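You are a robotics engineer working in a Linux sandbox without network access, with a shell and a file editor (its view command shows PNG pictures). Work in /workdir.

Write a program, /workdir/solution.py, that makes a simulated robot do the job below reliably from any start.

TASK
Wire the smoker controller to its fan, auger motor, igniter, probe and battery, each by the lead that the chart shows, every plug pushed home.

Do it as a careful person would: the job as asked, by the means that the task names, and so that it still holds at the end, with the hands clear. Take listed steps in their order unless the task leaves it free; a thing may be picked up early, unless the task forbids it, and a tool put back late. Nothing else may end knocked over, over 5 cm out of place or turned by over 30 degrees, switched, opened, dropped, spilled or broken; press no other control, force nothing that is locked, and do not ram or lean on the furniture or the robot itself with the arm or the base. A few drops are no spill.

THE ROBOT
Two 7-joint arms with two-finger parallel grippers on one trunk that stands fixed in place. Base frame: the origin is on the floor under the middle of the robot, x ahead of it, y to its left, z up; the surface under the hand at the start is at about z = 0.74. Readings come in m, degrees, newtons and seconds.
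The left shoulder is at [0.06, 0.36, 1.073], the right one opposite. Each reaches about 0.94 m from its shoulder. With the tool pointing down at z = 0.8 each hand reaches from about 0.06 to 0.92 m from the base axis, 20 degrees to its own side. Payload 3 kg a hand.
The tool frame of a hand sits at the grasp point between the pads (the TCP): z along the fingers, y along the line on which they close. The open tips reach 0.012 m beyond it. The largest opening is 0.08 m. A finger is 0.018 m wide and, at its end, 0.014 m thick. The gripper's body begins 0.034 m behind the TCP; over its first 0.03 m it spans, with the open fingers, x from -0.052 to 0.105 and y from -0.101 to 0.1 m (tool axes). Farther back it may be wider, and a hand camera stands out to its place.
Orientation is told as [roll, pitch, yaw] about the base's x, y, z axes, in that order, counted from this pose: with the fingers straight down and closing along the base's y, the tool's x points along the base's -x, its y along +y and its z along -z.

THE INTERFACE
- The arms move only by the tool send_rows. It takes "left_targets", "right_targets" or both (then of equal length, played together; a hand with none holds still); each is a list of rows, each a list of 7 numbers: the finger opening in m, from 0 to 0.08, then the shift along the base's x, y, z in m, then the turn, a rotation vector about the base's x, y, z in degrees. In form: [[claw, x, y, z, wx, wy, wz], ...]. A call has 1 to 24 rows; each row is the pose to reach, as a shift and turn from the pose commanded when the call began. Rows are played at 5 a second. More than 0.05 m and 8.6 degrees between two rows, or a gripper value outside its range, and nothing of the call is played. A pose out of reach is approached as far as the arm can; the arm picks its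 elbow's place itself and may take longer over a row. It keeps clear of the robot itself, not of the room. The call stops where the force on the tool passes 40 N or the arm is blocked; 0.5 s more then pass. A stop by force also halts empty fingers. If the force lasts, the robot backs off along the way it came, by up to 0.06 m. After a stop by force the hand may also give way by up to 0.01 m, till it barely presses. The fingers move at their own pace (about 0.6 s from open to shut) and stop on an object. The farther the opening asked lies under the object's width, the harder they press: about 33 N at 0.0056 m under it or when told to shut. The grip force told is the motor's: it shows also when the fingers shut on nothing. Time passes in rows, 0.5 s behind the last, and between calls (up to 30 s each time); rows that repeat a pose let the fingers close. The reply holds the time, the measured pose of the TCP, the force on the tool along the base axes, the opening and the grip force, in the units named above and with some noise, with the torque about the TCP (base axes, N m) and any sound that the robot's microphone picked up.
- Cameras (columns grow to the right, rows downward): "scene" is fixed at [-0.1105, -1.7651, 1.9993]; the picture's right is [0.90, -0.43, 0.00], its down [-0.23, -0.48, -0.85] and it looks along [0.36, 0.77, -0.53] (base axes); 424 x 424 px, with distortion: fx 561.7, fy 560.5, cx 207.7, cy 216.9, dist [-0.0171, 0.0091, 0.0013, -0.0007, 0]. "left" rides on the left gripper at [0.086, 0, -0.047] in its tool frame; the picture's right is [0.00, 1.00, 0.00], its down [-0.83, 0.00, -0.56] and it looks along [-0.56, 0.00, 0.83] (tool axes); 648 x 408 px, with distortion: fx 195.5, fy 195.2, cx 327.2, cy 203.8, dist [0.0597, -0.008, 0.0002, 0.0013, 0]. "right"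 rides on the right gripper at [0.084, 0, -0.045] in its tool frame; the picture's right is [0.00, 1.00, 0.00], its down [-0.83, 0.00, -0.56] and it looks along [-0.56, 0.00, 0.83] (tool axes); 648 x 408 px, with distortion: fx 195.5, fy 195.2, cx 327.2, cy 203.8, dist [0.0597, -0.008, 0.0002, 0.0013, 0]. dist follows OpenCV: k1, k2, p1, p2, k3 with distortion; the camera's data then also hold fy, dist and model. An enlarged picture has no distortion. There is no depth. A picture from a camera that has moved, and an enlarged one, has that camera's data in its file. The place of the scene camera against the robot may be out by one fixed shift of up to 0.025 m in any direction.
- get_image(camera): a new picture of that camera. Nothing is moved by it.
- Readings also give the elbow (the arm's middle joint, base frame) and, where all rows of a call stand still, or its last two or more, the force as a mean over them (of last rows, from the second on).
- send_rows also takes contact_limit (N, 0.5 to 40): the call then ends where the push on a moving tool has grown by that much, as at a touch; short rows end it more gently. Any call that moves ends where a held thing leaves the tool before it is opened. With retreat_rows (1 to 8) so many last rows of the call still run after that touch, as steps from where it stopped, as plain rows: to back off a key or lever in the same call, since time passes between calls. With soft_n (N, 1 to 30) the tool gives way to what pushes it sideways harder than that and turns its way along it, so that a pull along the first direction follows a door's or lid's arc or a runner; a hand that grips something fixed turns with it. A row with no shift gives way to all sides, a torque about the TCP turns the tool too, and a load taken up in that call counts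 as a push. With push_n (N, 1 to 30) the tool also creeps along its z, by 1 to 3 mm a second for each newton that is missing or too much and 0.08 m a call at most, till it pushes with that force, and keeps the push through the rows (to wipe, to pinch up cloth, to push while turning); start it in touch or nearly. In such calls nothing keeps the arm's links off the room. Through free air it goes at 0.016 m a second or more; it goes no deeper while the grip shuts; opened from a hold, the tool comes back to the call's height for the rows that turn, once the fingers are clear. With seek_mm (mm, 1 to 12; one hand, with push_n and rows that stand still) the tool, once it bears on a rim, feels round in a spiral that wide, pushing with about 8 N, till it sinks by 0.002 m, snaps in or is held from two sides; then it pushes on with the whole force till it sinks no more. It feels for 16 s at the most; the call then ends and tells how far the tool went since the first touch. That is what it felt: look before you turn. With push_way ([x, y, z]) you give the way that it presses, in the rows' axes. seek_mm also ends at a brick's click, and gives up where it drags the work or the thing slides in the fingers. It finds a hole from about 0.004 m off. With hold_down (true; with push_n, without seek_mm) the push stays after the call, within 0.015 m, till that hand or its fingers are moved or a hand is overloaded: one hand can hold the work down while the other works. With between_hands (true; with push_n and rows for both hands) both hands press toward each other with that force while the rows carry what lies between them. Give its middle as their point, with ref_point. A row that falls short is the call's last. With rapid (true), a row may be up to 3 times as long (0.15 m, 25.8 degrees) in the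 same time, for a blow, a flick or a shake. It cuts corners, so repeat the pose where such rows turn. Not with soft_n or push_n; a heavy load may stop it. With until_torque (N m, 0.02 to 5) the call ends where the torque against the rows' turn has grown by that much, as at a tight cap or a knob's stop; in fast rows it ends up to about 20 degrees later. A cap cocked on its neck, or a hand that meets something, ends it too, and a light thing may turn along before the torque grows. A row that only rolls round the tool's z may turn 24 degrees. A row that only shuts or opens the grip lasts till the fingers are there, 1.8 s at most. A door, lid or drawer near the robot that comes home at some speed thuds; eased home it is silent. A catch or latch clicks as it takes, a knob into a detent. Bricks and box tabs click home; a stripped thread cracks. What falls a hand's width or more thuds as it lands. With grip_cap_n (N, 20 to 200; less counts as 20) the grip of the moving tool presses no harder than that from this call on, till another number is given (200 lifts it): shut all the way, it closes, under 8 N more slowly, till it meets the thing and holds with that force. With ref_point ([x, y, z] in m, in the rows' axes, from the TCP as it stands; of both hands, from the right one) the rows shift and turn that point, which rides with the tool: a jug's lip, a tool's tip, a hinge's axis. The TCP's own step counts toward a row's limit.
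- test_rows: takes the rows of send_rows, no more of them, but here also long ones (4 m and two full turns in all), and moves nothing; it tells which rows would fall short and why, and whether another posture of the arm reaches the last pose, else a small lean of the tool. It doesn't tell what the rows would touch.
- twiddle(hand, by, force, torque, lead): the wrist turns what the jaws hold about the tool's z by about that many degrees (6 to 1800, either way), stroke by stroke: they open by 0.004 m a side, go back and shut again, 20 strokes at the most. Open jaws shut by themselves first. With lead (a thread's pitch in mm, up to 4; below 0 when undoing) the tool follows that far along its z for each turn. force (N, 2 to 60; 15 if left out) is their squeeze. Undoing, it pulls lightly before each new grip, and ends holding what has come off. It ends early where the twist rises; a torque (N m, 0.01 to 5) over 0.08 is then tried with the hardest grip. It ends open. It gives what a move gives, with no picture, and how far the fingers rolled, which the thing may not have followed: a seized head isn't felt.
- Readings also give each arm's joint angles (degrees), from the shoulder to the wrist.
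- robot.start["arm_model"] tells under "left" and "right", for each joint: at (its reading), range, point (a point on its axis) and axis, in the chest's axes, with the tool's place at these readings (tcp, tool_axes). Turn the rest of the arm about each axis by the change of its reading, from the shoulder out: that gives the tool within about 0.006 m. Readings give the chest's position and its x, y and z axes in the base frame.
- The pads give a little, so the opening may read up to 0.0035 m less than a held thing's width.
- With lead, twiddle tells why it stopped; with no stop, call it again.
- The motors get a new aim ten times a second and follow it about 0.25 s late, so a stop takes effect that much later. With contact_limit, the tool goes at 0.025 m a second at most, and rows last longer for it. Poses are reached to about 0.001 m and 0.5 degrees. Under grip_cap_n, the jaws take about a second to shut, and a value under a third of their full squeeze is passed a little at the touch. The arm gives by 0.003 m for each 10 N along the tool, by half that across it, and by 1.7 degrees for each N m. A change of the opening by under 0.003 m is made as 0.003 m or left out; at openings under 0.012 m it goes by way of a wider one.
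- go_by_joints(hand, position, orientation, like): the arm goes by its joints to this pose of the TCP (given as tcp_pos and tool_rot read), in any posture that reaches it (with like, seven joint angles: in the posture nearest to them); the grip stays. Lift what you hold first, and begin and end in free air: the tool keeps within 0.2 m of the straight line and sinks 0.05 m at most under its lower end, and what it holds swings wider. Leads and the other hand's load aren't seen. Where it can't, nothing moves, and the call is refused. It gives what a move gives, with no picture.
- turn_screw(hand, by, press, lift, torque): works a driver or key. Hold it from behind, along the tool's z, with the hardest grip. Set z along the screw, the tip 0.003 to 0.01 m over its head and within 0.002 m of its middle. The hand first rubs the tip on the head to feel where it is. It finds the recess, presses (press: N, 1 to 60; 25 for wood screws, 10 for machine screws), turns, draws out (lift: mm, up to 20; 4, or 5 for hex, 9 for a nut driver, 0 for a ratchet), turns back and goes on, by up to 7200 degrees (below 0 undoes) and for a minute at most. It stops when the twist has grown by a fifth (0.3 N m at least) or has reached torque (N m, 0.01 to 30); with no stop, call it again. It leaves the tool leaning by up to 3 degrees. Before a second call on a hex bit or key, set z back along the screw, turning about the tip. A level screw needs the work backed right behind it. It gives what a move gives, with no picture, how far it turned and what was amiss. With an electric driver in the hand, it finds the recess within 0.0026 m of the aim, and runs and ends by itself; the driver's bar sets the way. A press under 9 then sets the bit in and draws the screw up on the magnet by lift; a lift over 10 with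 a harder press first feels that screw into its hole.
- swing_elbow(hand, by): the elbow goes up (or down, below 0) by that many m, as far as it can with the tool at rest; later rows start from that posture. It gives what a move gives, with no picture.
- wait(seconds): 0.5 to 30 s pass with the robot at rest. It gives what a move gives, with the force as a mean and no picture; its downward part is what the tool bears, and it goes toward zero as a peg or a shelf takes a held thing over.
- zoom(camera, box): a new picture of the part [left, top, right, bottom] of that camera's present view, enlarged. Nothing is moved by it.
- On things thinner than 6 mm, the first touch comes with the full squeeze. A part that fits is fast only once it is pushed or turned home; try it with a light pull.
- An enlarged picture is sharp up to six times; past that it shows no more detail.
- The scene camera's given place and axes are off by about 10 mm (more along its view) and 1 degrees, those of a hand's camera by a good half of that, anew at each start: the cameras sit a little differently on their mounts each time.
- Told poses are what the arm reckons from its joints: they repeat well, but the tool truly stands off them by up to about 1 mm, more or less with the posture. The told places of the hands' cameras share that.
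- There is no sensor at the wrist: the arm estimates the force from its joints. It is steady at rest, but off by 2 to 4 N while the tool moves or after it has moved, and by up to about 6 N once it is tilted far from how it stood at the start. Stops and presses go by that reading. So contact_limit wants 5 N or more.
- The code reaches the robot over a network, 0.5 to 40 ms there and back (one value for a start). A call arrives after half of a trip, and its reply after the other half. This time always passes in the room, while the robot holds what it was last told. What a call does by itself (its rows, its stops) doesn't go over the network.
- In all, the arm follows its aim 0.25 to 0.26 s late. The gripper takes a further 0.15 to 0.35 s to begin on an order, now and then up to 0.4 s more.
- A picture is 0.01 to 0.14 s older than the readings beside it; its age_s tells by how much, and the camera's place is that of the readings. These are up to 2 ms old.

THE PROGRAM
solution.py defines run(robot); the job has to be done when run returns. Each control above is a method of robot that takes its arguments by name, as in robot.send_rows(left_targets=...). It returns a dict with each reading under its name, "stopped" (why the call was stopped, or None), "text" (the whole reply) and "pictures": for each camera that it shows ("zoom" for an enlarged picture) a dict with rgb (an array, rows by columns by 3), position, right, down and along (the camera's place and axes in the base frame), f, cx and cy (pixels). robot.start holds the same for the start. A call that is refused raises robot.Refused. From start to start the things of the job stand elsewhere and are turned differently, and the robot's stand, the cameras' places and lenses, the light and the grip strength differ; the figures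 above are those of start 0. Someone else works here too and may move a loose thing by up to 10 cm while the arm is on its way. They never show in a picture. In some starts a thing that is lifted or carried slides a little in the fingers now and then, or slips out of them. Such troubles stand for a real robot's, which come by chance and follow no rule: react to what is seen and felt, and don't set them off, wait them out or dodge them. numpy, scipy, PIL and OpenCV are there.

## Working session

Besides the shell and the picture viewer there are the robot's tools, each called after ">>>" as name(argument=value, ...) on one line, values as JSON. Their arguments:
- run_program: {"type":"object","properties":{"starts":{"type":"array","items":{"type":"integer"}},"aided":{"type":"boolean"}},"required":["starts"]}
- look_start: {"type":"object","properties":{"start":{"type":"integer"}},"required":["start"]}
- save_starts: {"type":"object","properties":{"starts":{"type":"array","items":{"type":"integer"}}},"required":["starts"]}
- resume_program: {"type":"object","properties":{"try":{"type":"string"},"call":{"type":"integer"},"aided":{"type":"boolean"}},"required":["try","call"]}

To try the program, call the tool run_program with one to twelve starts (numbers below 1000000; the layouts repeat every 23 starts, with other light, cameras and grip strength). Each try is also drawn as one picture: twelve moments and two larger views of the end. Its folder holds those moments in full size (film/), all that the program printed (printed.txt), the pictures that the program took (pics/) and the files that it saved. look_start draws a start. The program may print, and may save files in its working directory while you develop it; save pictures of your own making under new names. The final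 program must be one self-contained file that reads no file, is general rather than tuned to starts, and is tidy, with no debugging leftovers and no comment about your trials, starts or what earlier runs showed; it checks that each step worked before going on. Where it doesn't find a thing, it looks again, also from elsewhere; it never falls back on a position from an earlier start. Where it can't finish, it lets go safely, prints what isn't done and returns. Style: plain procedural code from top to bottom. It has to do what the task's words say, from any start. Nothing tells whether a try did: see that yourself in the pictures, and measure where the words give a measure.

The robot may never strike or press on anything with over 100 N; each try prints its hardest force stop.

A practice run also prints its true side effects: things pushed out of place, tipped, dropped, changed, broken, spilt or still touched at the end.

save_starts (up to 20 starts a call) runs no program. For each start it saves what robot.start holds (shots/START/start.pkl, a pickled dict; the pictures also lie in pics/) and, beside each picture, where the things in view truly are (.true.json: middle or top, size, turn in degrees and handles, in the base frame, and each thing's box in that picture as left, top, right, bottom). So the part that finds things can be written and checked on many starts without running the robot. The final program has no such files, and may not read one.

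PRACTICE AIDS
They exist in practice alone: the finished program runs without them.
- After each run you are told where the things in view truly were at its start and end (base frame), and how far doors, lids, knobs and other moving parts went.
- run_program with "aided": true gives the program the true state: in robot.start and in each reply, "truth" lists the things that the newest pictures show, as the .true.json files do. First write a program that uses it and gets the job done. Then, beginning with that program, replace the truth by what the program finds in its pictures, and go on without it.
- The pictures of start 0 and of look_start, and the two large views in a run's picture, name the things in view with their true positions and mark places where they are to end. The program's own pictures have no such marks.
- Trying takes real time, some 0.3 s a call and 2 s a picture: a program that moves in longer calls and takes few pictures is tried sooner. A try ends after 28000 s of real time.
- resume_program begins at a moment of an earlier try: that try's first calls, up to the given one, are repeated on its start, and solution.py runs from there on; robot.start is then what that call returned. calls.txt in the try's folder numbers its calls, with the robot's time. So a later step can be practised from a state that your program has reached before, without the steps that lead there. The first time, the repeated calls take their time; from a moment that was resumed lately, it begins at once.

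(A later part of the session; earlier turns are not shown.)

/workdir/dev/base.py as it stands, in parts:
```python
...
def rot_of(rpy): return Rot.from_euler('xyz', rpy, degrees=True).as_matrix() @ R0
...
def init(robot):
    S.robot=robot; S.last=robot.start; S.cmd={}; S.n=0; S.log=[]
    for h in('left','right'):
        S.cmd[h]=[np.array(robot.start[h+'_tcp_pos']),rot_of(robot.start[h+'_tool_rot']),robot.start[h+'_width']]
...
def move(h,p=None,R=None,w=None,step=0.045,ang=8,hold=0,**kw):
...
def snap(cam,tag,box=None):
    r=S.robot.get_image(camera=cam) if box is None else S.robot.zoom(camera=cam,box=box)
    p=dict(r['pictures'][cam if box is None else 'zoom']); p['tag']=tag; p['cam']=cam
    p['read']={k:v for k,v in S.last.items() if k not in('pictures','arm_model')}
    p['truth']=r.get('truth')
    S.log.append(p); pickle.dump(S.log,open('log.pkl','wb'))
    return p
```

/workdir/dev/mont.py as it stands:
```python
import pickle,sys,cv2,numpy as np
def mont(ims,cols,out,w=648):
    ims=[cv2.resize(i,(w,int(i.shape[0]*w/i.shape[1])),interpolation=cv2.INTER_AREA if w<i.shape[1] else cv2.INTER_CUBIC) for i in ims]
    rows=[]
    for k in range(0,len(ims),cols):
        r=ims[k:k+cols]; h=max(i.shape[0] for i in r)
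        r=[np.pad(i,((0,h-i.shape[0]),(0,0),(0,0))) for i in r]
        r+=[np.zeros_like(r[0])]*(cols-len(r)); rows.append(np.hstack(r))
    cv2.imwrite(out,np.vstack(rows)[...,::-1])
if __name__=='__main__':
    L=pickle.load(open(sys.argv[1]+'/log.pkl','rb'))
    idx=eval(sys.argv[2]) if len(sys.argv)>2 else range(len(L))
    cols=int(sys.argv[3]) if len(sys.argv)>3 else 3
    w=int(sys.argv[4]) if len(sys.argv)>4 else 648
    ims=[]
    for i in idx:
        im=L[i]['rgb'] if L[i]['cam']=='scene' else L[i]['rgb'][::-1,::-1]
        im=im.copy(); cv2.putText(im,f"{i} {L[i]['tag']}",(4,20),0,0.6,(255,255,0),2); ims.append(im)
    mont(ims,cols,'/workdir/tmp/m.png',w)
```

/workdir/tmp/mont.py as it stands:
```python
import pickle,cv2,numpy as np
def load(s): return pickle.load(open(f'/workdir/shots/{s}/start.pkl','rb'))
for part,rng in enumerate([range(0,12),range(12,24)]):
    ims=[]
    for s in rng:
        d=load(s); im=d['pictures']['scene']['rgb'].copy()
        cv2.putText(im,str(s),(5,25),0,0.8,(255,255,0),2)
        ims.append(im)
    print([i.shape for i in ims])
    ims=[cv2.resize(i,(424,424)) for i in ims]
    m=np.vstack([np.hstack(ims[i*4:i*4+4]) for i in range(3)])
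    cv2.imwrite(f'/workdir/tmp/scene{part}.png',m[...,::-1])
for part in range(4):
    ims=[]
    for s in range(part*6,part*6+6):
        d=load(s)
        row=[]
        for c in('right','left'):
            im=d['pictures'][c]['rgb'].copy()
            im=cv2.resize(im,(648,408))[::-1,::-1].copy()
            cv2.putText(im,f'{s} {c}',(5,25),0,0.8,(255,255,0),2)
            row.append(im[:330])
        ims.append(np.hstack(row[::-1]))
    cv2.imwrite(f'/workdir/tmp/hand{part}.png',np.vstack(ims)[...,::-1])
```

View /workdir/tmp/m.png

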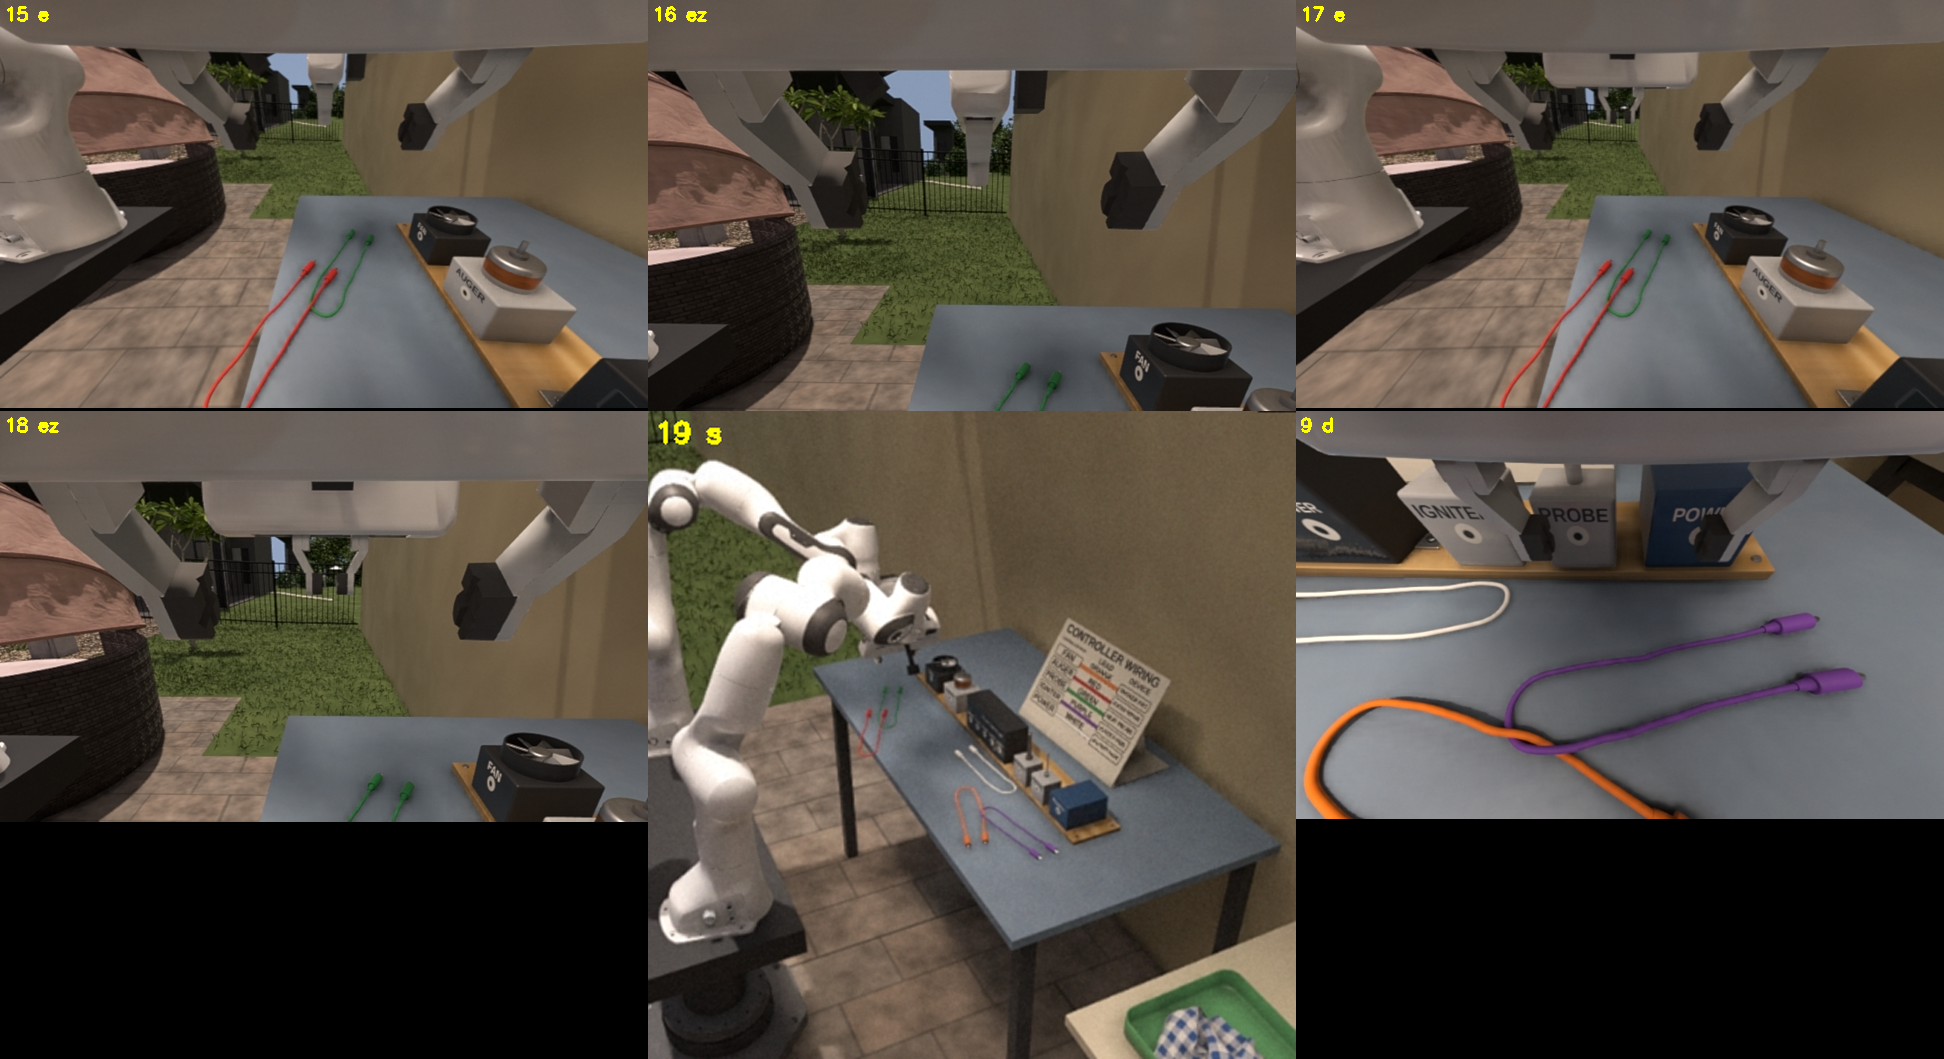

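```bash
cd /workdir && cat > dev/x2.py <<'E'
def run(robot):
    init(robot)
    Z=[167,90,487,290]
    def view(h,p,rpy,tag):
        move(h,p,rot_of(rpy),hold=1); snap(h,tag); snap(h,tag+'z',Z)
    move('right',[0.55,-0.45,1.05],rot_of([0,0,0]))
    view('left',[0.66,0.1,0.95],[0,-20,0],'L0')
    view('left',[0.70,0.25,0.86],[0,-20,0],'L1')
    view('left',[0.70,0.1,0.85],[0,-30,-35],'L2')
    view('left',[0.70,-0.05,0.85],[0,-30,0],'L3')
    view('left',[0.72,-0.15,0.86],[0,-10,35],'L4')
    view('left',[0.72,0.0,0.88],[25,-20,0],'L5')
    view('left',[0.72,0.0,0.88],[-25,-20,0],'L6')
    view('left',[0.80,0.05,1.0],[0,0,0],'L7')
    view('left',[0.75,-0.05,1.0],[0,-45,0],'chart')
    move('left',[0.62,0.3,1.0],rot_of([0,0,0]),w=0.013)
    view('right',[0.70,-0.25,0.86],[0,-20,0],'R1')
    view('right',[0.80,-0.25,1.0],[0,0,0],'R2')
    view('right',[0.70,-0.1,0.86],[0,-25,-30],'R3')
    move('right',[0.62,-0.05,1.0],rot_of([0,-20,45]))
    move('right',[0.62,0.1,1.05],rot_of([0,-56,90]))
    snap('right','e'); snap('right','ez',[227,100,427,250])
    move('left',[0.62,0.3,1.0],rot_of([0,0,90]),w=0.013)
    snap('right','e'); snap('right','ez',[227,100,427,250])
    move('left',[0.62,0.3,1.0],rot_of([0,0,0]),w=0.013)
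    snap('scene','s',[150,90,270,210])
    snap('left','f');snap('left','fz',[267,240,387,320])
    move('left',w=0.0,hold=4)
    snap('left','f');snap('left','fz',[267,240,387,320])
E
cat dev/base.py dev/x2.py > solution.py
```

```text
(no output)
```

>>> run_program(starts=[0])

```text
start 0: the program ran to its end; ended at 39 s after 52 calls; force stops 0; side effects: none; picture: runs/005_start0/film.png
truly, at the start (base frame, m): orange lead middle [0.634, -0.281, 0.745]; orange plug middle [0.575, -0.388, 0.746], turned 162.0 degrees; orange plug middle [0.616, -0.395, 0.746], turned 156.0 degrees; red lead middle [0.538, 0.132, 0.743]; red plug middle [0.575, 0.245, 0.746], turned -29.0 degrees; red plug middle [0.615, 0.226, 0.747], turned -45.0 degrees; purple lead middle [0.686, -0.377, 0.744]; purple plug middle [0.69, -0.493, 0.746], turned 11.0 degrees; purple plug middle [0.733, -0.491, 0.746], turned 14.0 degrees; green lead middle [0.632, 0.239, 0.742]; green plug middle [0.667, 0.354, 0.746], turned 14.0 degrees; green plug middle [0.706, 0.334, 0.746], turned 57.0 degrees; white lead middle [0.747, -0.172, 0.742]; white plug middle [0.714, -0.057, 0.746], turned 59.0 degrees; white plug middle [0.757, -0.053, 0.746], turned 26.0 degrees
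truly, at the end (base frame, m): orange lead middle [0.634, -0.281, 0.745]; orange plug middle [0.575, -0.388, 0.746], turned 162.0 degrees; orange plug middle [0.616, -0.395, 0.746], turned 156.0 degrees; red lead middle [0.538, 0.132, 0.743]; red plug middle [0.575, 0.245, 0.746], turned -29.0 degrees; red plug middle [0.615, 0.226, 0.747], turned -45.0 degrees; purple lead middle [0.686, -0.377, 0.744]; purple plug middle [0.69, -0.493, 0.746], turned 11.0 degrees; purple plug middle [0.733, -0.491, 0.746], turned 14.0 degrees; green lead middle [0.632, 0.239, 0.742]; green plug middle [0.667, 0.354, 0.746], turned 14.0 degrees; green plug middle [0.706, 0.334, 0.746], turned 57.0 degrees; white lead middle [0.747, -0.172, 0.742]; white plug middle [0.714, -0.057, 0.746], turned 59.0 degrees; white plug middle [0.757, -0.053, 0.746], turned 26.0 degrees
```

```bash
cd /workdir && python3 dev/mont.py runs/005_start0 "[0,1,7,14,16,21,24,25,27,28,30,32]"
```

```text
(no output)
```

View /workdir/tmp/m.png

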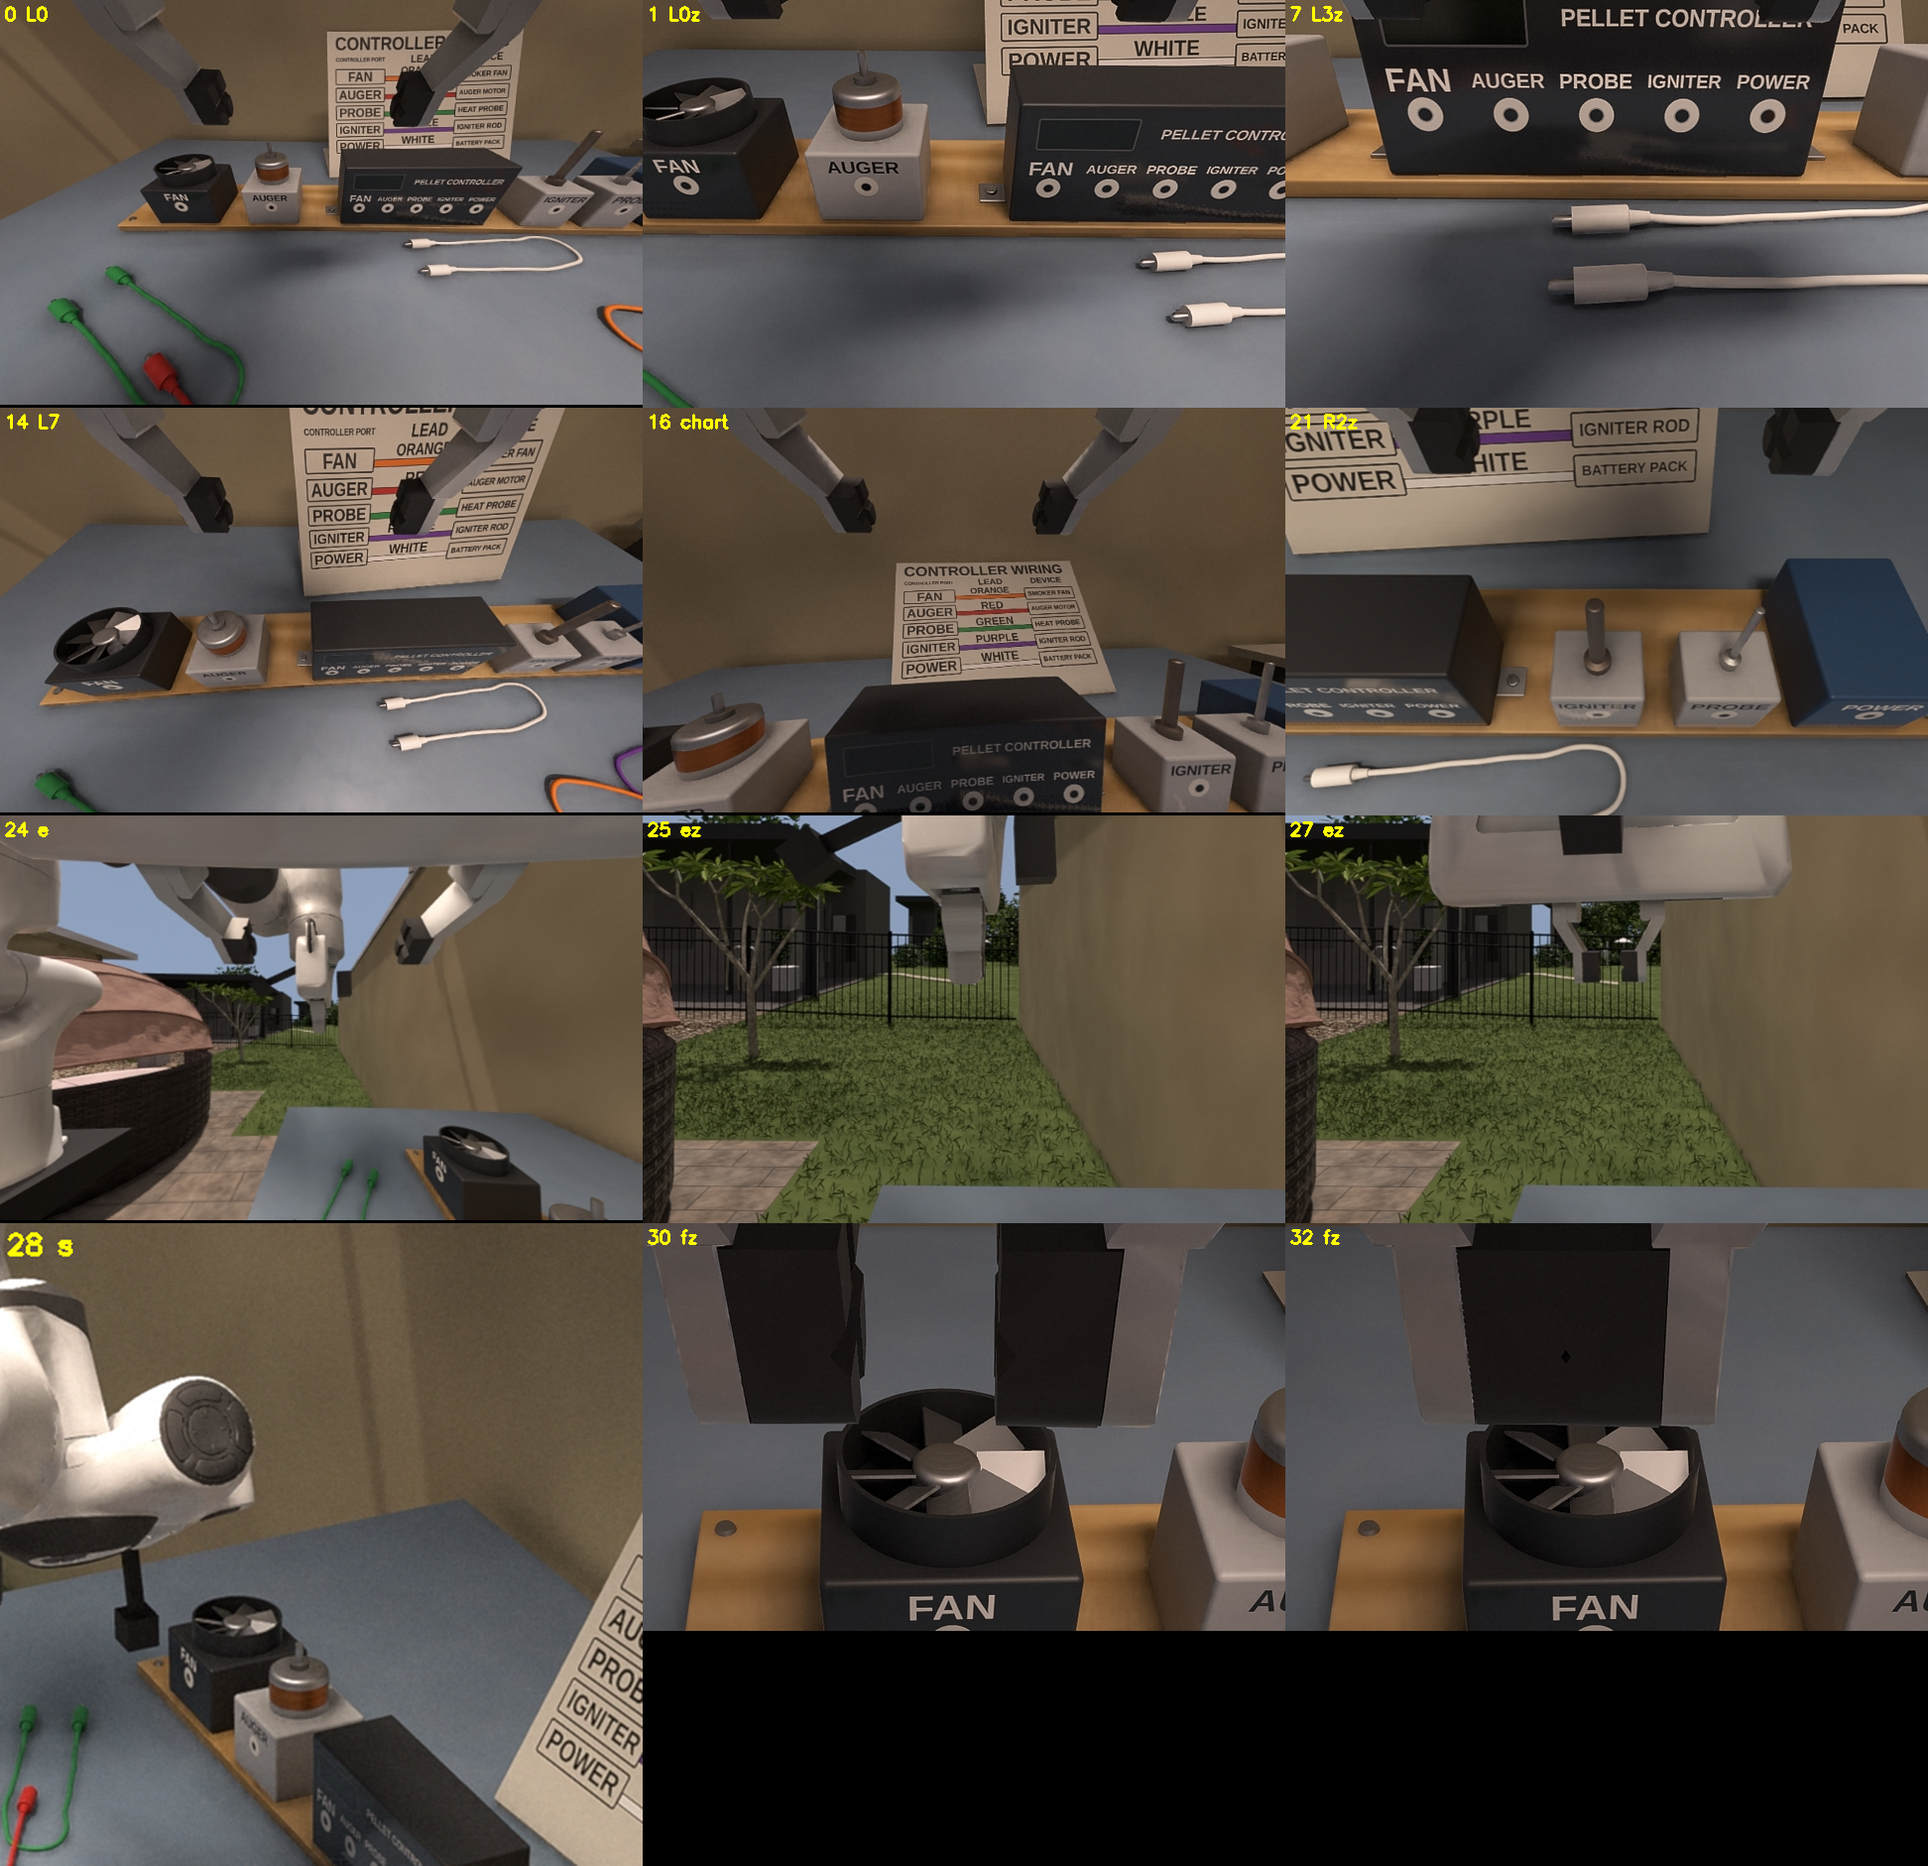

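```bash
cd /workdir && cat > dev/geo.py <<'E'
import numpy as np, cv2, pickle
from scipy.spatial.transform import Rotation as Rot
from scipy.optimize import least_squares
R0 = np.diag([-1.0, 1.0, -1.0])
def rot_of(rpy): return Rot.from_euler('xyz', rpy, degrees=True).as_matrix() @ R0
def axes(p): 
    A=np.array([p['right'],p['down'],p['along']],float).T
    u,_,v=np.linalg.svd(A); return u@v
def proj(p,P,cal=np.zeros(6)):
    A=axes(p); c=p['position']+A@cal[:3]; A=A@Rot.from_rotvec(cal[3:]).as_matrix()
    q=(np.asarray(P)-c)@A; z=np.maximum(q[...,2],1e-3); x=q[...,0]/z; y=q[...,1]/z
    if 'dist' in p:
        k1,k2,p1,p2,k3=p['dist']; r=np.minimum(x*x+y*y,5); g=1+k1*r+k2*r*r+k3*r**3
        x,y=x*g+2*p1*x*y+p2*(r+2*x*x),y*g+p1*(r+2*y*y)+2*p2*x*y
    return np.stack([p['f']*x+p['cx'],p.get('fy',p['f'])*y+p['cy']],-1)
def ray(p,uv,cal=np.zeros(6)):
    A=axes(p); c=p['position']+A@cal[:3]; A=A@Rot.from_rotvec(cal[3:]).as_matrix()
    K=np.array([[p['f'],0,p['cx']],[0,p.get('fy',p['f']),p['cy']],[0,0,1]])
    n=cv2.undistortPoints(np.array(uv,float).reshape(-1,1,2),K,np.array(p.get('dist',np.zeros(5)),float)).reshape(-1,2)
    return c,np.c_[n,np.ones(len(n))]@A.T
def ortho(p,o,ex,ey,w,h,cal=np.zeros(6)):
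    g=np.array(o)+np.arange(w)[None,:,None]*np.array(ex)+np.arange(h)[:,None,None]*np.array(ey)
    m=proj(p,g,cal).astype(np.float32)
    return cv2.remap(p['rgb'],m[...,0],m[...,1],cv2.INTER_CUBIC)
E
cat > tmp/a.py <<'E'
import sys; sys.path.insert(0,'dev')
from geo import *
L=pickle.load(open('runs/005_start0/log.pkl','rb'))
def tri(obs):
    A=np.zeros((3,3));b=np.zeros(3)
    for i,(u,v) in obs:
        p=L[i];H,W=p['rgb'].shape[:2]
        c,d=ray(p,[W-1-u,H-1-v]);d=d[0]/np.linalg.norm(d);M=np.eye(3)-np.outer(d,d);A+=M;b+=M@c
    return np.linalg.solve(A,b)
print(tri([(1,(1057-648,189)),(7,(1437-1296,115))]))
print(tri([(1,(1234-648,190)),(7,(1696-1296,116))]))
print([ (p['tag'],p['rgb'].shape,p['f'],p['cx'],p['cy']) for p in L[:2]])
ims=[]
for i in [0,2,3,6,7,8,18,19,22,23]:
    ims.append(ortho(L[i],[0.815,0.42,0.88],[0,-0.0005,0],[0,0,-0.0005],1900,300))
cv2.imwrite('tmp/m.png',np.vstack(ims[:2]+ims[3:5]+ims[6:8])[...,::-1])
E
python3 tmp/a.py
```

```text
[0.79241068 0.0372067  0.79103001]
[ 0.79146815 -0.0880357   0.79073653]
[('L0', (408, 648, 3), 195.5, 327.2, 203.8), ('L0z', (411, 648, 3), 406.9, 325.2, 232.8)]
```

```bash
cd /workdir && cat > tmp/a.py <<'E'
import sys; sys.path.insert(0,'dev')
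from geo import *
L=pickle.load(open('runs/005_start0/log.pkl','rb'))
ims=[]
for i in [0,2,7,8,18,22]:
    im=ortho(L[i],[0.792,0.42,0.90],[0,-0.0005,0],[0,0,-0.0005],1900,340)
    for y in np.arange(0.4,-0.5,-0.05):
        u=int((0.42-y)/0.0005); cv2.line(im,(u,0),(u,12),(255,255,0)); cv2.putText(im,'%.2f'%y,(u-15,26),0,0.45,(255,255,0))
    for z in np.arange(0.74,0.89,0.02):
        v=int((0.9-z)/0.0005); cv2.line(im,(0,v),(12,v),(255,255,0)); cv2.putText(im,'%.2f'%z,(14,v+4),0,0.45,(255,255,0))
    ims.append(im)
cv2.imwrite('tmp/m.png',np.vstack([ims[i] for i in (1,2,4)])[...,::-1])
E
python3 tmp/a.py
```

```text
(no output)
```

View /workdir/tmp/m.png

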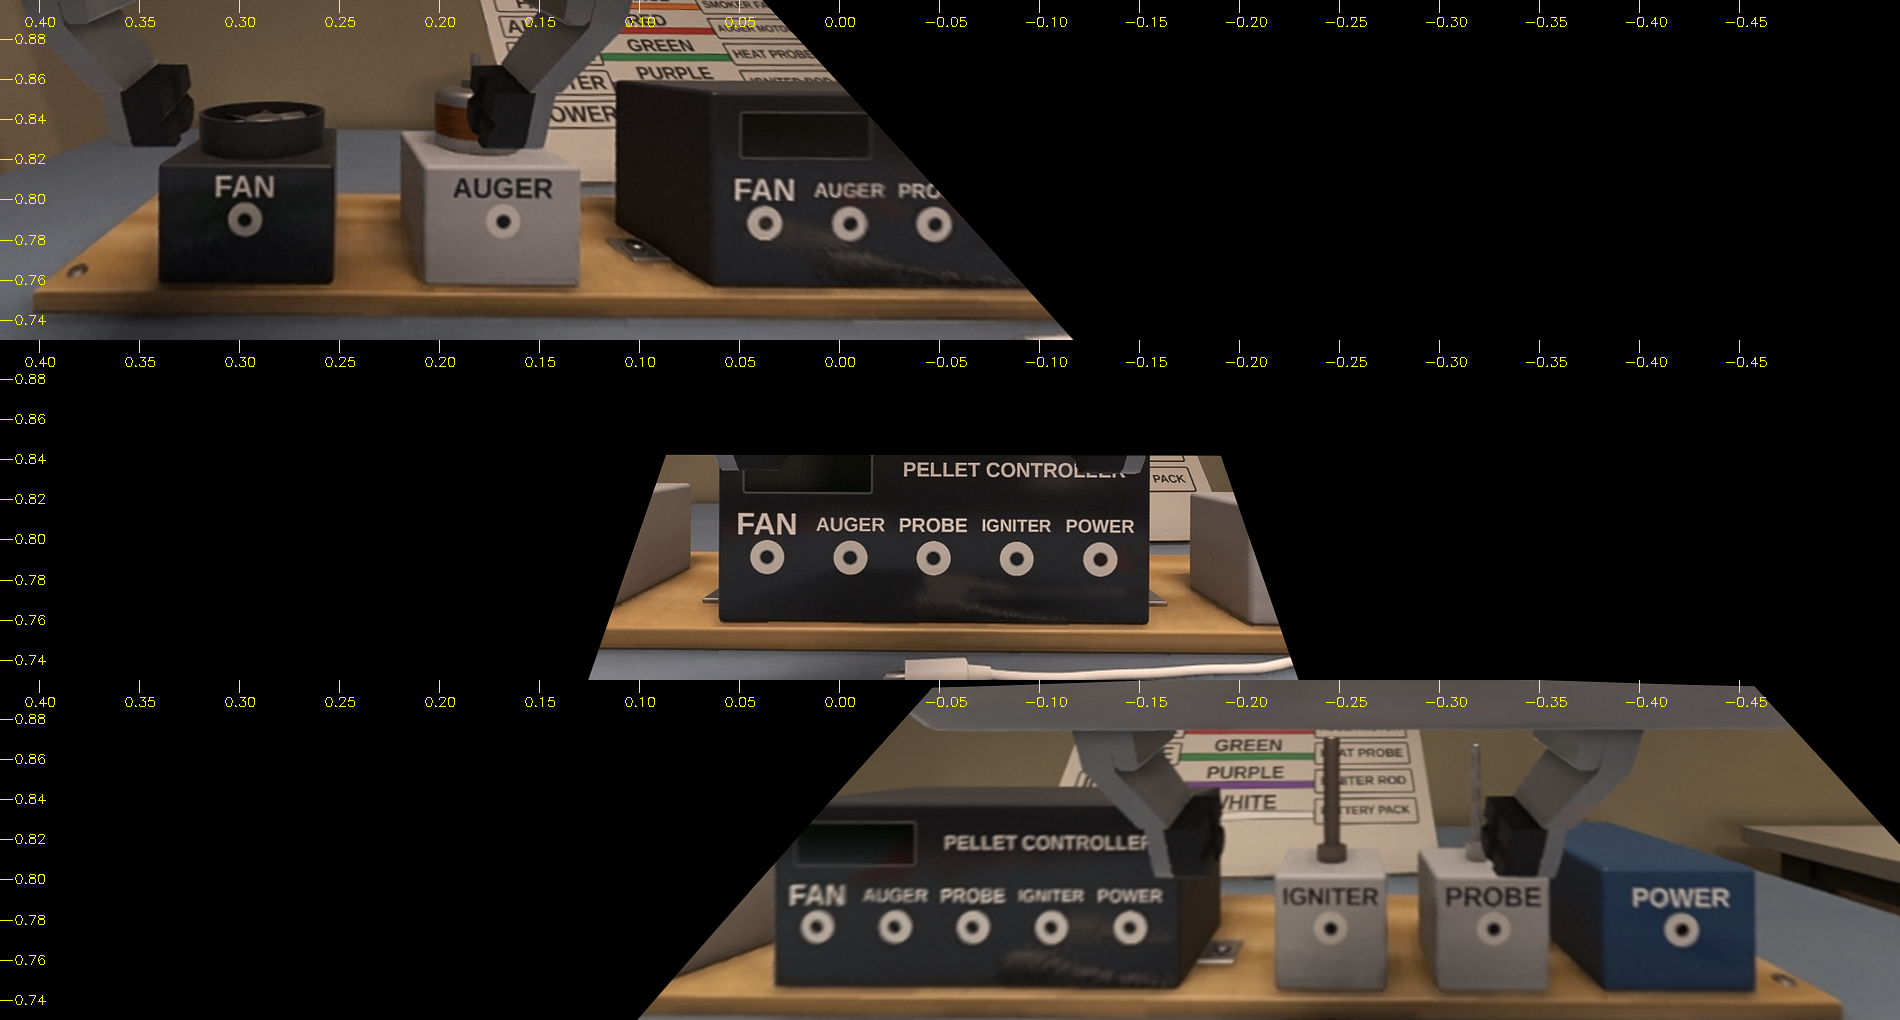

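```bash
cd /workdir && cat > tmp/a.py <<'E'
import sys; sys.path.insert(0,'dev')
from geo import *
L=pickle.load(open('runs/005_start0/log.pkl','rb'))
ys=np.array([0.297,0.168,0.037,-0.005,-0.047,-0.089,-0.131,-0.235,-0.32,-0.415])
P=np.c_[np.full(10,0.792),ys,np.full(10,0.79)]
s=0.00025
yy,xx=np.mgrid[-30:31,-30:31]*s; rr=np.hypot(xx,yy)
T=np.clip((rr-0.0033)/0.0008+.5,0,1).astype(np.float32); M=(rr<0.0072).astype(np.float32)
def find(p,Q,cal,rad):
    n=int(rad/s)+30
    im=ortho(p,Q+[0,n*s,n*s],[0,-s,0],[0,0,-s],2*n+1,2*n+1,cal).astype(np.float32).mean(2)
    if (im[n-30:n+30,n-30:n+30]==0).mean()>0.01: return None
    r=np.nan_to_num(cv2.matchTemplate(im,T,cv2.TM_CCOEFF_NORMED,mask=M),nan=0,posinf=0,neginf=0)
    _,v,_,(x,y)=cv2.minMaxLoc(r)
    if v<0.8 or min(x,y)<1 or max(x,y)>r.shape[0]-2: return None
    dx=(r[y,x-1]-r[y,x+1])/(2*(r[y,x-1]-2*v+r[y,x+1])); dy=(r[y-1,x]-r[y+1,x])/(2*(r[y-1,x]-2*v+r[y+1,x]))
    return proj(p,Q+[0,(n-30-x-dx)*s,(n-30-y-dy)*s],cal),v
cal={'left':np.zeros(6),'right':np.zeros(6)}
for it,rad in enumerate([0.018,0.006,0.003]):
    obs=[]
    for i in list(range(0,14))+[18,19,22,23]:
        p=L[i]
        for k in range(10):
            c,_=ray(p,[0,0]); d=P[k]-c
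            if d[0]/np.linalg.norm(d)<0.55: continue
            r=find(p,P[k],cal[p['cam']],rad)
            if r: obs.append((i,k,r[0],r[1]))
    def res(x):
        Q=x[:30].reshape(10,3); cl={'left':x[30:36],'right':x[36:42]}
        return np.r_[np.concatenate([proj(L[i],Q[k],cl[L[i]['cam']])-uv for i,k,uv,v in obs]),x[30:]/np.tile([.005]*3+[.01]*3,2)*.3,(Q-P).ravel()]
    x=least_squares(res,np.r_[P.ravel(),cal['left'],cal['right']],loss='soft_l1',f_scale=0.5,x_scale=0.01).x
    P=x[:30].reshape(10,3); cal={'left':x[30:36],'right':x[36:42]}
    r=res(x)[:2*len(obs)].reshape(-1,2)
    print(len(obs),np.sqrt((r**2).mean()))
np.set_printoptions(precision=4,suppress=True)
print(P,np.diff(P[:,1]),cal)
for o,e in zip(obs,r): print(o[0],o[1],round(o[3],2),e.round(2),end='; ')
pickle.dump((P,cal),open('tmp/cal0.pkl','wb'))
E
python3 tmp/a.py
```

```text
89 3.0611565373725704
92 0.25864035533258073
92 0.2585737764220793
[[ 0.7898  0.2953  0.7867]
 [ 0.7903  0.1654  0.7867]
 [ 0.7905  0.0343  0.7868]
 [ 0.7907 -0.0077  0.7868]
 [ 0.7908 -0.0497  0.7869]
 [ 0.7908 -0.0918  0.7869]
 [ 0.7909 -0.1338  0.7869]
 [ 0.7906 -0.2396  0.7871]
 [ 0.7906 -0.324   0.7872]
 [ 0.788  -0.4183  0.7881]] [-0.1299 -0.131  -0.042  -0.042  -0.0421 -0.042  -0.1058 -0.0844 -0.0943] {'left': array([-0.0045, -0.0047, -0.0008, -0.0023,  0.0044, -0.0089]), 'right': array([ 0.002 ,  0.0058, -0.0163, -0.0044,  0.0141, -0.0058])}
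0 0 0.95 [0.15 0.28]; 0 1 0.95 [0.21 0.28]; 0 2 0.94 [0.21 0.21]; 0 3 0.95 [0.16 0.23]; 0 4 0.94 [0.1  0.23]; 0 5 0.95 [0.06 0.17]; 0 6 0.94 [-0.01  0.15]; 1 0 0.98 [-0.01  0.01]; 1 1 0.98 [ 0.17 -0.02]; 1 2 0.98 [ 0.16 -0.24]; 1 3 0.98 [ 0.1  -0.18]; 1 4 0.98 [-0.  -0.2]; 1 5 0.99 [-0.14 -0.27]; 2 0 0.97 [0.3  0.24]; 2 1 0.97 [0.37 0.17]; 2 2 0.97 [0.09 0.02]; 2 3 0.97 [-0.02  0.09]; 3 0 0.97 [-0.18 -0.22]; 3 1 0.99 [-0.03 -0.31]; 4 1 0.98 [-0.33  1.08]; 4 2 0.97 [0.17 0.52]; 4 3 0.96 [0.24 0.48]; 4 4 0.95 [0.28 0.41]; 4 5 0.94 [0.2  0.35]; 5 2 0.99 [-0.03  0.34]; 5 3 0.98 [0.1  0.29]; 5 4 0.98 [0.19 0.11]; 5 5 0.98 [0.14 0.01]; 6 1 0.97 [-0.02  0.01]; 6 2 0.98 [ 0.31 -0.01]; 6 3 0.98 [0.31 0.03]; 6 4 0.98 [0.31 0.04]; 6 5 0.98 [0.32 0.03]; 6 6 0.98 [0.33 0.02]; 6 7 0.98 [-0.02 -0.08]; 6 8 0.97 [-0.02 -0.11]; 7 2 0.98 [ 0.02 -0.8 ]; 7 3 0.98 [ 0.05 -0.65]; 7 4 0.99 [ 0.09 -0.66]; 7 5 0.99 [ 0.06 -0.64]; 7 6 0.99 [ 0.12 -0.72]; 8 3 0.95 [0.07 0.28]; 8 4 0.96 [0.08 0.36]; 8 5 0.96 [0.09 0.46]; 8 6 0.96 [0.13 0.5 ]; 8 7 0.98 [0.16 0.36]; 9 3 0.98 [-0.11 -0.33]; 9 4 0.98 [-0.06 -0.18]; 9 5 0.97 [ 0.01 -0.02]; 9 6 0.97 [0.11 0.12]; 10 1 0.96 [0.19 0.2 ]; 10 2 0.97 [0.13 0.07]; 10 3 0.97 [0.1  0.18]; 10 4 0.96 [-0.05  0.24]; 10 5 0.97 [-0.18  0.19]; 10 6 0.97 [-0.4   0.26]; 11 1 0.99 [-0.11 -0.26]; 11 2 0.98 [-0.13 -0.47]; 11 3 0.98 [-0.22 -0.31]; 11 4 0.96 [-0.44 -0.23]; 12 2 0.98 [-0.03  0.47]; 12 3 0.97 [0.04 0.53]; 12 4 0.96 [0.07 0.48]; 12 5 0.96 [0.07 0.41]; 12 6 0.95 [0.1  0.39]; 13 2 0.98 [-0.47  0.08]; 13 3 0.98 [-0.35  0.18]; 13 4 0.98 [-0.29  0.1 ]; 13 5 0.99 [-0.33 -0.04]; 13 6 0.99 [-0.25 -0.15]; 18 3 0.95 [0.21 0.07]; 18 4 0.95 [0.11 0.19]; 18 5 0.96 [0.12 0.23]; 18 6 0.96 [0.03 0.2 ]; 18 7 0.95 [0.15 0.26]; 18 8 0.96 [0.2 0.3]; 18 9 0.96 [-0.  0.]; 19 5 0.99 [-0.13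 -0.27]; 19 6 0.98 [-0.3  -0.26]; 19 7 0.98 [-0.22 -0.19]; 19 8 0.99 [-0.08 -0.07]; 22 2 0.97 [-0.01  0.08]; 22 3 0.97 [0.12 0.21]; 22 4 0.96 [0.22 0.29]; 22 5 0.95 [0.2  0.33]; 22 6 0.95 [0.22 0.31]; 22 7 0.94 [0.09 0.29]; 23 3 0.98 [-0.15 -0.16]; 23 4 0.97 [-0.01 -0.1 ]; 23 5 0.98 [ 0.03 -0.05]; 23 6 0.99 [ 0.15 -0.07]; 23 7 0.98 [-0.17 -0.12]; 
```

```bash
cd /workdir && cat >> tmp/a.py <<'E'
print()
def res2(x):
    Q=x[:30].reshape(10,3); cl={'left':x[30:36],'right':x[36:42]}
    out=[]
    for i,k,uv,v in obs:
        p=L[i]; z='dist' not in p
        q=proj(p,Q[k],cl[p['cam']]); c=np.array([p['cx'],p['cy']])
        out.append((q-c)*(1+x[46]+z*x[47])+c+(x[42:44] if z else x[44:46])-uv)
    return np.r_[np.concatenate(out),x[30:42]/np.tile([.01]*3+[.01]*3,2)*.1,x[42:46]*0.1]
s=least_squares(res2,np.r_[x,np.zeros(6)],x_scale=0.01); x2=s.x
r=res2(x2)[:2*len(obs)].reshape(-1,2); print(np.sqrt((r**2).mean()))
print(x2[:30].reshape(10,3),x2[30:36],x2[36:42],x2[42:])
print(np.sqrt(np.diag(np.linalg.inv(s.jac.T@s.jac)))[30:]*0.15)
for i in sorted({o[0] for o in obs}): print(i,L[i]['tag'],np.mean([e for o,e in zip(obs,r) if o[0]==i],0).round(2),np.std([e for o,e in zip(obs,r) if o[0]==i],0).round(2))
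for p in L[:24:2]:
    h=p['cam']; R=rot_of(p['read'][h+'_tool_rot']); t=np.array(p['read'][h+'_tcp_pos'])
    print(h,R.T@(p['position']-t),(R.T@axes(p))[:,2],p['age_s'],p['read'][h+'_wrist_force'])
E
python3 tmp/a.py | tail -45
```

```text
 [ 0.788  -0.4183  0.7881]] [-0.1299 -0.131  -0.042  -0.042  -0.0421 -0.042  -0.1058 -0.0844 -0.0943] {'left': array([-0.0045, -0.0047, -0.0008, -0.0023,  0.0044, -0.0089]), 'right': array([ 0.002 ,  0.0058, -0.0163, -0.0044,  0.0141, -0.0058])}
0 0 0.95 [0.15 0.28]; 0 1 0.95 [0.21 0.28]; 0 2 0.94 [0.21 0.21]; 0 3 0.95 [0.16 0.23]; 0 4 0.94 [0.1  0.23]; 0 5 0.95 [0.06 0.17]; 0 6 0.94 [-0.01  0.15]; 1 0 0.98 [-0.01  0.01]; 1 1 0.98 [ 0.17 -0.02]; 1 2 0.98 [ 0.16 -0.24]; 1 3 0.98 [ 0.1  -0.18]; 1 4 0.98 [-0.  -0.2]; 1 5 0.99 [-0.14 -0.27]; 2 0 0.97 [0.3  0.24]; 2 1 0.97 [0.37 0.17]; 2 2 0.97 [0.09 0.02]; 2 3 0.97 [-0.02  0.09]; 3 0 0.97 [-0.18 -0.22]; 3 1 0.99 [-0.03 -0.31]; 4 1 0.98 [-0.33  1.08]; 4 2 0.97 [0.17 0.52]; 4 3 0.96 [0.24 0.48]; 4 4 0.95 [0.28 0.41]; 4 5 0.94 [0.2  0.35]; 5 2 0.99 [-0.03  0.34]; 5 3 0.98 [0.1  0.29]; 5 4 0.98 [0.19 0.11]; 5 5 0.98 [0.14 0.01]; 6 1 0.97 [-0.02  0.01]; 6 2 0.98 [ 0.31 -0.01]; 6 3 0.98 [0.31 0.03]; 6 4 0.98 [0.31 0.04]; 6 5 0.98 [0.32 0.03]; 6 6 0.98 [0.33 0.02]; 6 7 0.98 [-0.02 -0.08]; 6 8 0.97 [-0.02 -0.11]; 7 2 0.98 [ 0.02 -0.8 ]; 7 3 0.98 [ 0.05 -0.65]; 7 4 0.99 [ 0.09 -0.66]; 7 5 0.99 [ 0.06 -0.64]; 7 6 0.99 [ 0.12 -0.72]; 8 3 0.95 [0.07 0.28]; 8 4 0.96 [0.08 0.36]; 8 5 0.96 [0.09 0.46]; 8 6 0.96 [0.13 0.5 ]; 8 7 0.98 [0.16 0.36]; 9 3 0.98 [-0.11 -0.33]; 9 4 0.98 [-0.06 -0.18]; 9 5 0.97 [ 0.01 -0.02]; 9 6 0.97 [0.11 0.12]; 10 1 0.96 [0.19 0.2 ]; 10 2 0.97 [0.13 0.07]; 10 3 0.97 [0.1  0.18]; 10 4 0.96 [-0.05  0.24]; 10 5 0.97 [-0.18  0.19]; 10 6 0.97 [-0.4   0.26]; 11 1 0.99 [-0.11 -0.26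]; 11 2 0.98 [-0.13 -0.47]; 11 3 0.98 [-0.22 -0.31]; 11 4 0.96 [-0.44 -0.23]; 12 2 0.98 [-0.03  0.47]; 12 3 0.97 [0.04 0.53]; 12 4 0.96 [0.07 0.48]; 12 5 0.96 [0.07 0.41]; 12 6 0.95 [0.1  0.39]; 13 2 0.98 [-0.47  0.08]; 13 3 0.98 [-0.35  0.18]; 13 4 0.98 [-0.29  0.1 ]; 13 5 0.99 [-0.33 -0.04]; 13 6 0.99 [-0.25 -0.15]; 18 3 0.95 [0.21 0.07]; 18 4 0.95 [0.11 0.19]; 18 5 0.96 [0.12 0.23]; 18 6 0.96 [0.03 0.2 ]; 18 7 0.95 [0.15 0.26]; 18 8 0.96 [0.2 0.3]; 18 9 0.96 [-0.  0.]; 19 5 0.99 [-0.13 -0.27]; 19 6 0.98 [-0.3  -0.26]; 19 7 0.98 [-0.22 -0.19]; 19 8 0.99 [-0.08 -0.07]; 22 2 0.97 [-0.01  0.08]; 22 3 0.97 [0.12 0.21]; 22 4 0.96 [0.22 0.29]; 22 5 0.95 [0.2  0.33]; 22 6 0.95 [0.22 0.31]; 22 7 0.94 [0.09 0.29]; 23 3 0.98 [-0.15 -0.16]; 23 4 0.97 [-0.01 -0.1 ]; 23 5 0.98 [ 0.03 -0.05]; 23 6 0.99 [ 0.15 -0.07]; 23 7 0.98 [-0.17 -0.12]; 
0.17484876191574564
[[ 0.7896  0.295   0.7868]
 [ 0.7903  0.1652  0.7867]
 [ 0.7906  0.0341  0.7868]
 [ 0.7907 -0.0079  0.7868]
 [ 0.7908 -0.0499  0.7869]
 [ 0.7909 -0.092   0.7869]
 [ 0.7909 -0.134   0.787 ]
 [ 0.7905 -0.2397  0.7873]
 [ 0.7905 -0.3242  0.7875]
 [ 1.4061 -0.9673  0.476 ]] [-0.0051 -0.0047 -0.0006 -0.0017  0.0036 -0.0089] [ 0.0016  0.0061 -0.0163 -0.003   0.0123 -0.0069] [-1.1084 -0.1111 -0.7444 -0.4035 -0.0017  0.0005]
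[0.0002 0.0001 0.0002 0.0012 0.0004 0.0002 0.0002 0.0002 0.0002 0.0014
 0.0007 0.0005 0.2023 0.5026 0.1066 0.247  0.001  0.0003]
0 L0 [-0.06 -0.05] [0.02 0.02]
1 L0z [-0.01 -0.  ] [0.04 0.06]
2 L1 [ 0.2  -0.17] [0.05 0.09]
3 L1z [ 0.01 -0.12] [0.09 0.1 ]
4 L2 [0.01 0.3 ] [0.1  0.28]
5 L2z [0.14 0.39] [0.06 0.17]
6 L3 [ 0.11 -0.21] [0.09 0.05]
7 L3z [ 0.18 -0.47] [0.02 0.05]
8 L4 [-0.03  0.13] [0.08 0.1 ]
9 L4z [0.1  0.06] [0.09 0.19]
10 L5 [-0.11 -0.01] [0.1  0.08]
11 L5z [-0.12 -0.04] [0.08 0.08]
12 L6 [-0.12  0.17] [0.02 0.03]
13 L6z [-0.25  0.16] [0.03 0.08]
18 R1 [ 0.01 -0.01] [0.12 0.02]
19 R1z [-0.11  0.02] [0.09 0.02]
22 R3 [ 0.   -0.03] [0.03 0.03]
23 R3z [0.07 0.01] [0.09 0.02]
left [ 0.0851 -0.0003 -0.0485] [-0.5619 -0.0011  0.8272] 0.043 [2.4, 1.0, -1.4]
left [ 0.085  -0.0006 -0.0483] [-0.5628 -0.0011  0.8266] 0.024 [2.1, 0.2, -0.3]
left [ 0.0848 -0.0003 -0.0481] [-0.5636 -0.0002  0.8261] 0.045 [2.2, 1.4, -1.2]
left [ 0.0846 -0.0003 -0.0485] [-0.5629 -0.0008  0.8265] 0.016 [2.2, 0.5, -0.1]
left [ 0.0852 -0.0004 -0.0488] [-0.5615 -0.0002  0.8275] 0.03 [1.2, 0.4, -1.0]
left [ 0.0849  0.0003 -0.0485] [-0.563  -0.001   0.8265] 0.027 [1.5, 1.2, -0.3]
left [ 0.085  -0.0005 -0.0483] [-0.5629 -0.0006  0.8265] 0.032 [2.0, -0.3, -1.5]
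left [ 0.0855 -0.0003 -0.0489] [-0.563  -0.0012  0.8264] 0.013 [1.4, -0.3, 0.6]
left [ 0.0847 -0.0002 -0.0486] [-0.5626 -0.0007  0.8267] 0.025 [2.1, 0.3, -0.1]
right [ 0.0847  0.0012 -0.0437] [-0.5631 -0.0005  0.8264] 0.046 [-1.9, 0.1, 0.1]
right [ 0.0841  0.0011 -0.0439] [-0.562  -0.001   0.8271] 0.03 [-0.2, -0.4, -0.4]
right [ 0.0854  0.0013 -0.0443] [-0.5629 -0.0015  0.8265] 0.021 [-0.7, 0.7, 0.7]
```

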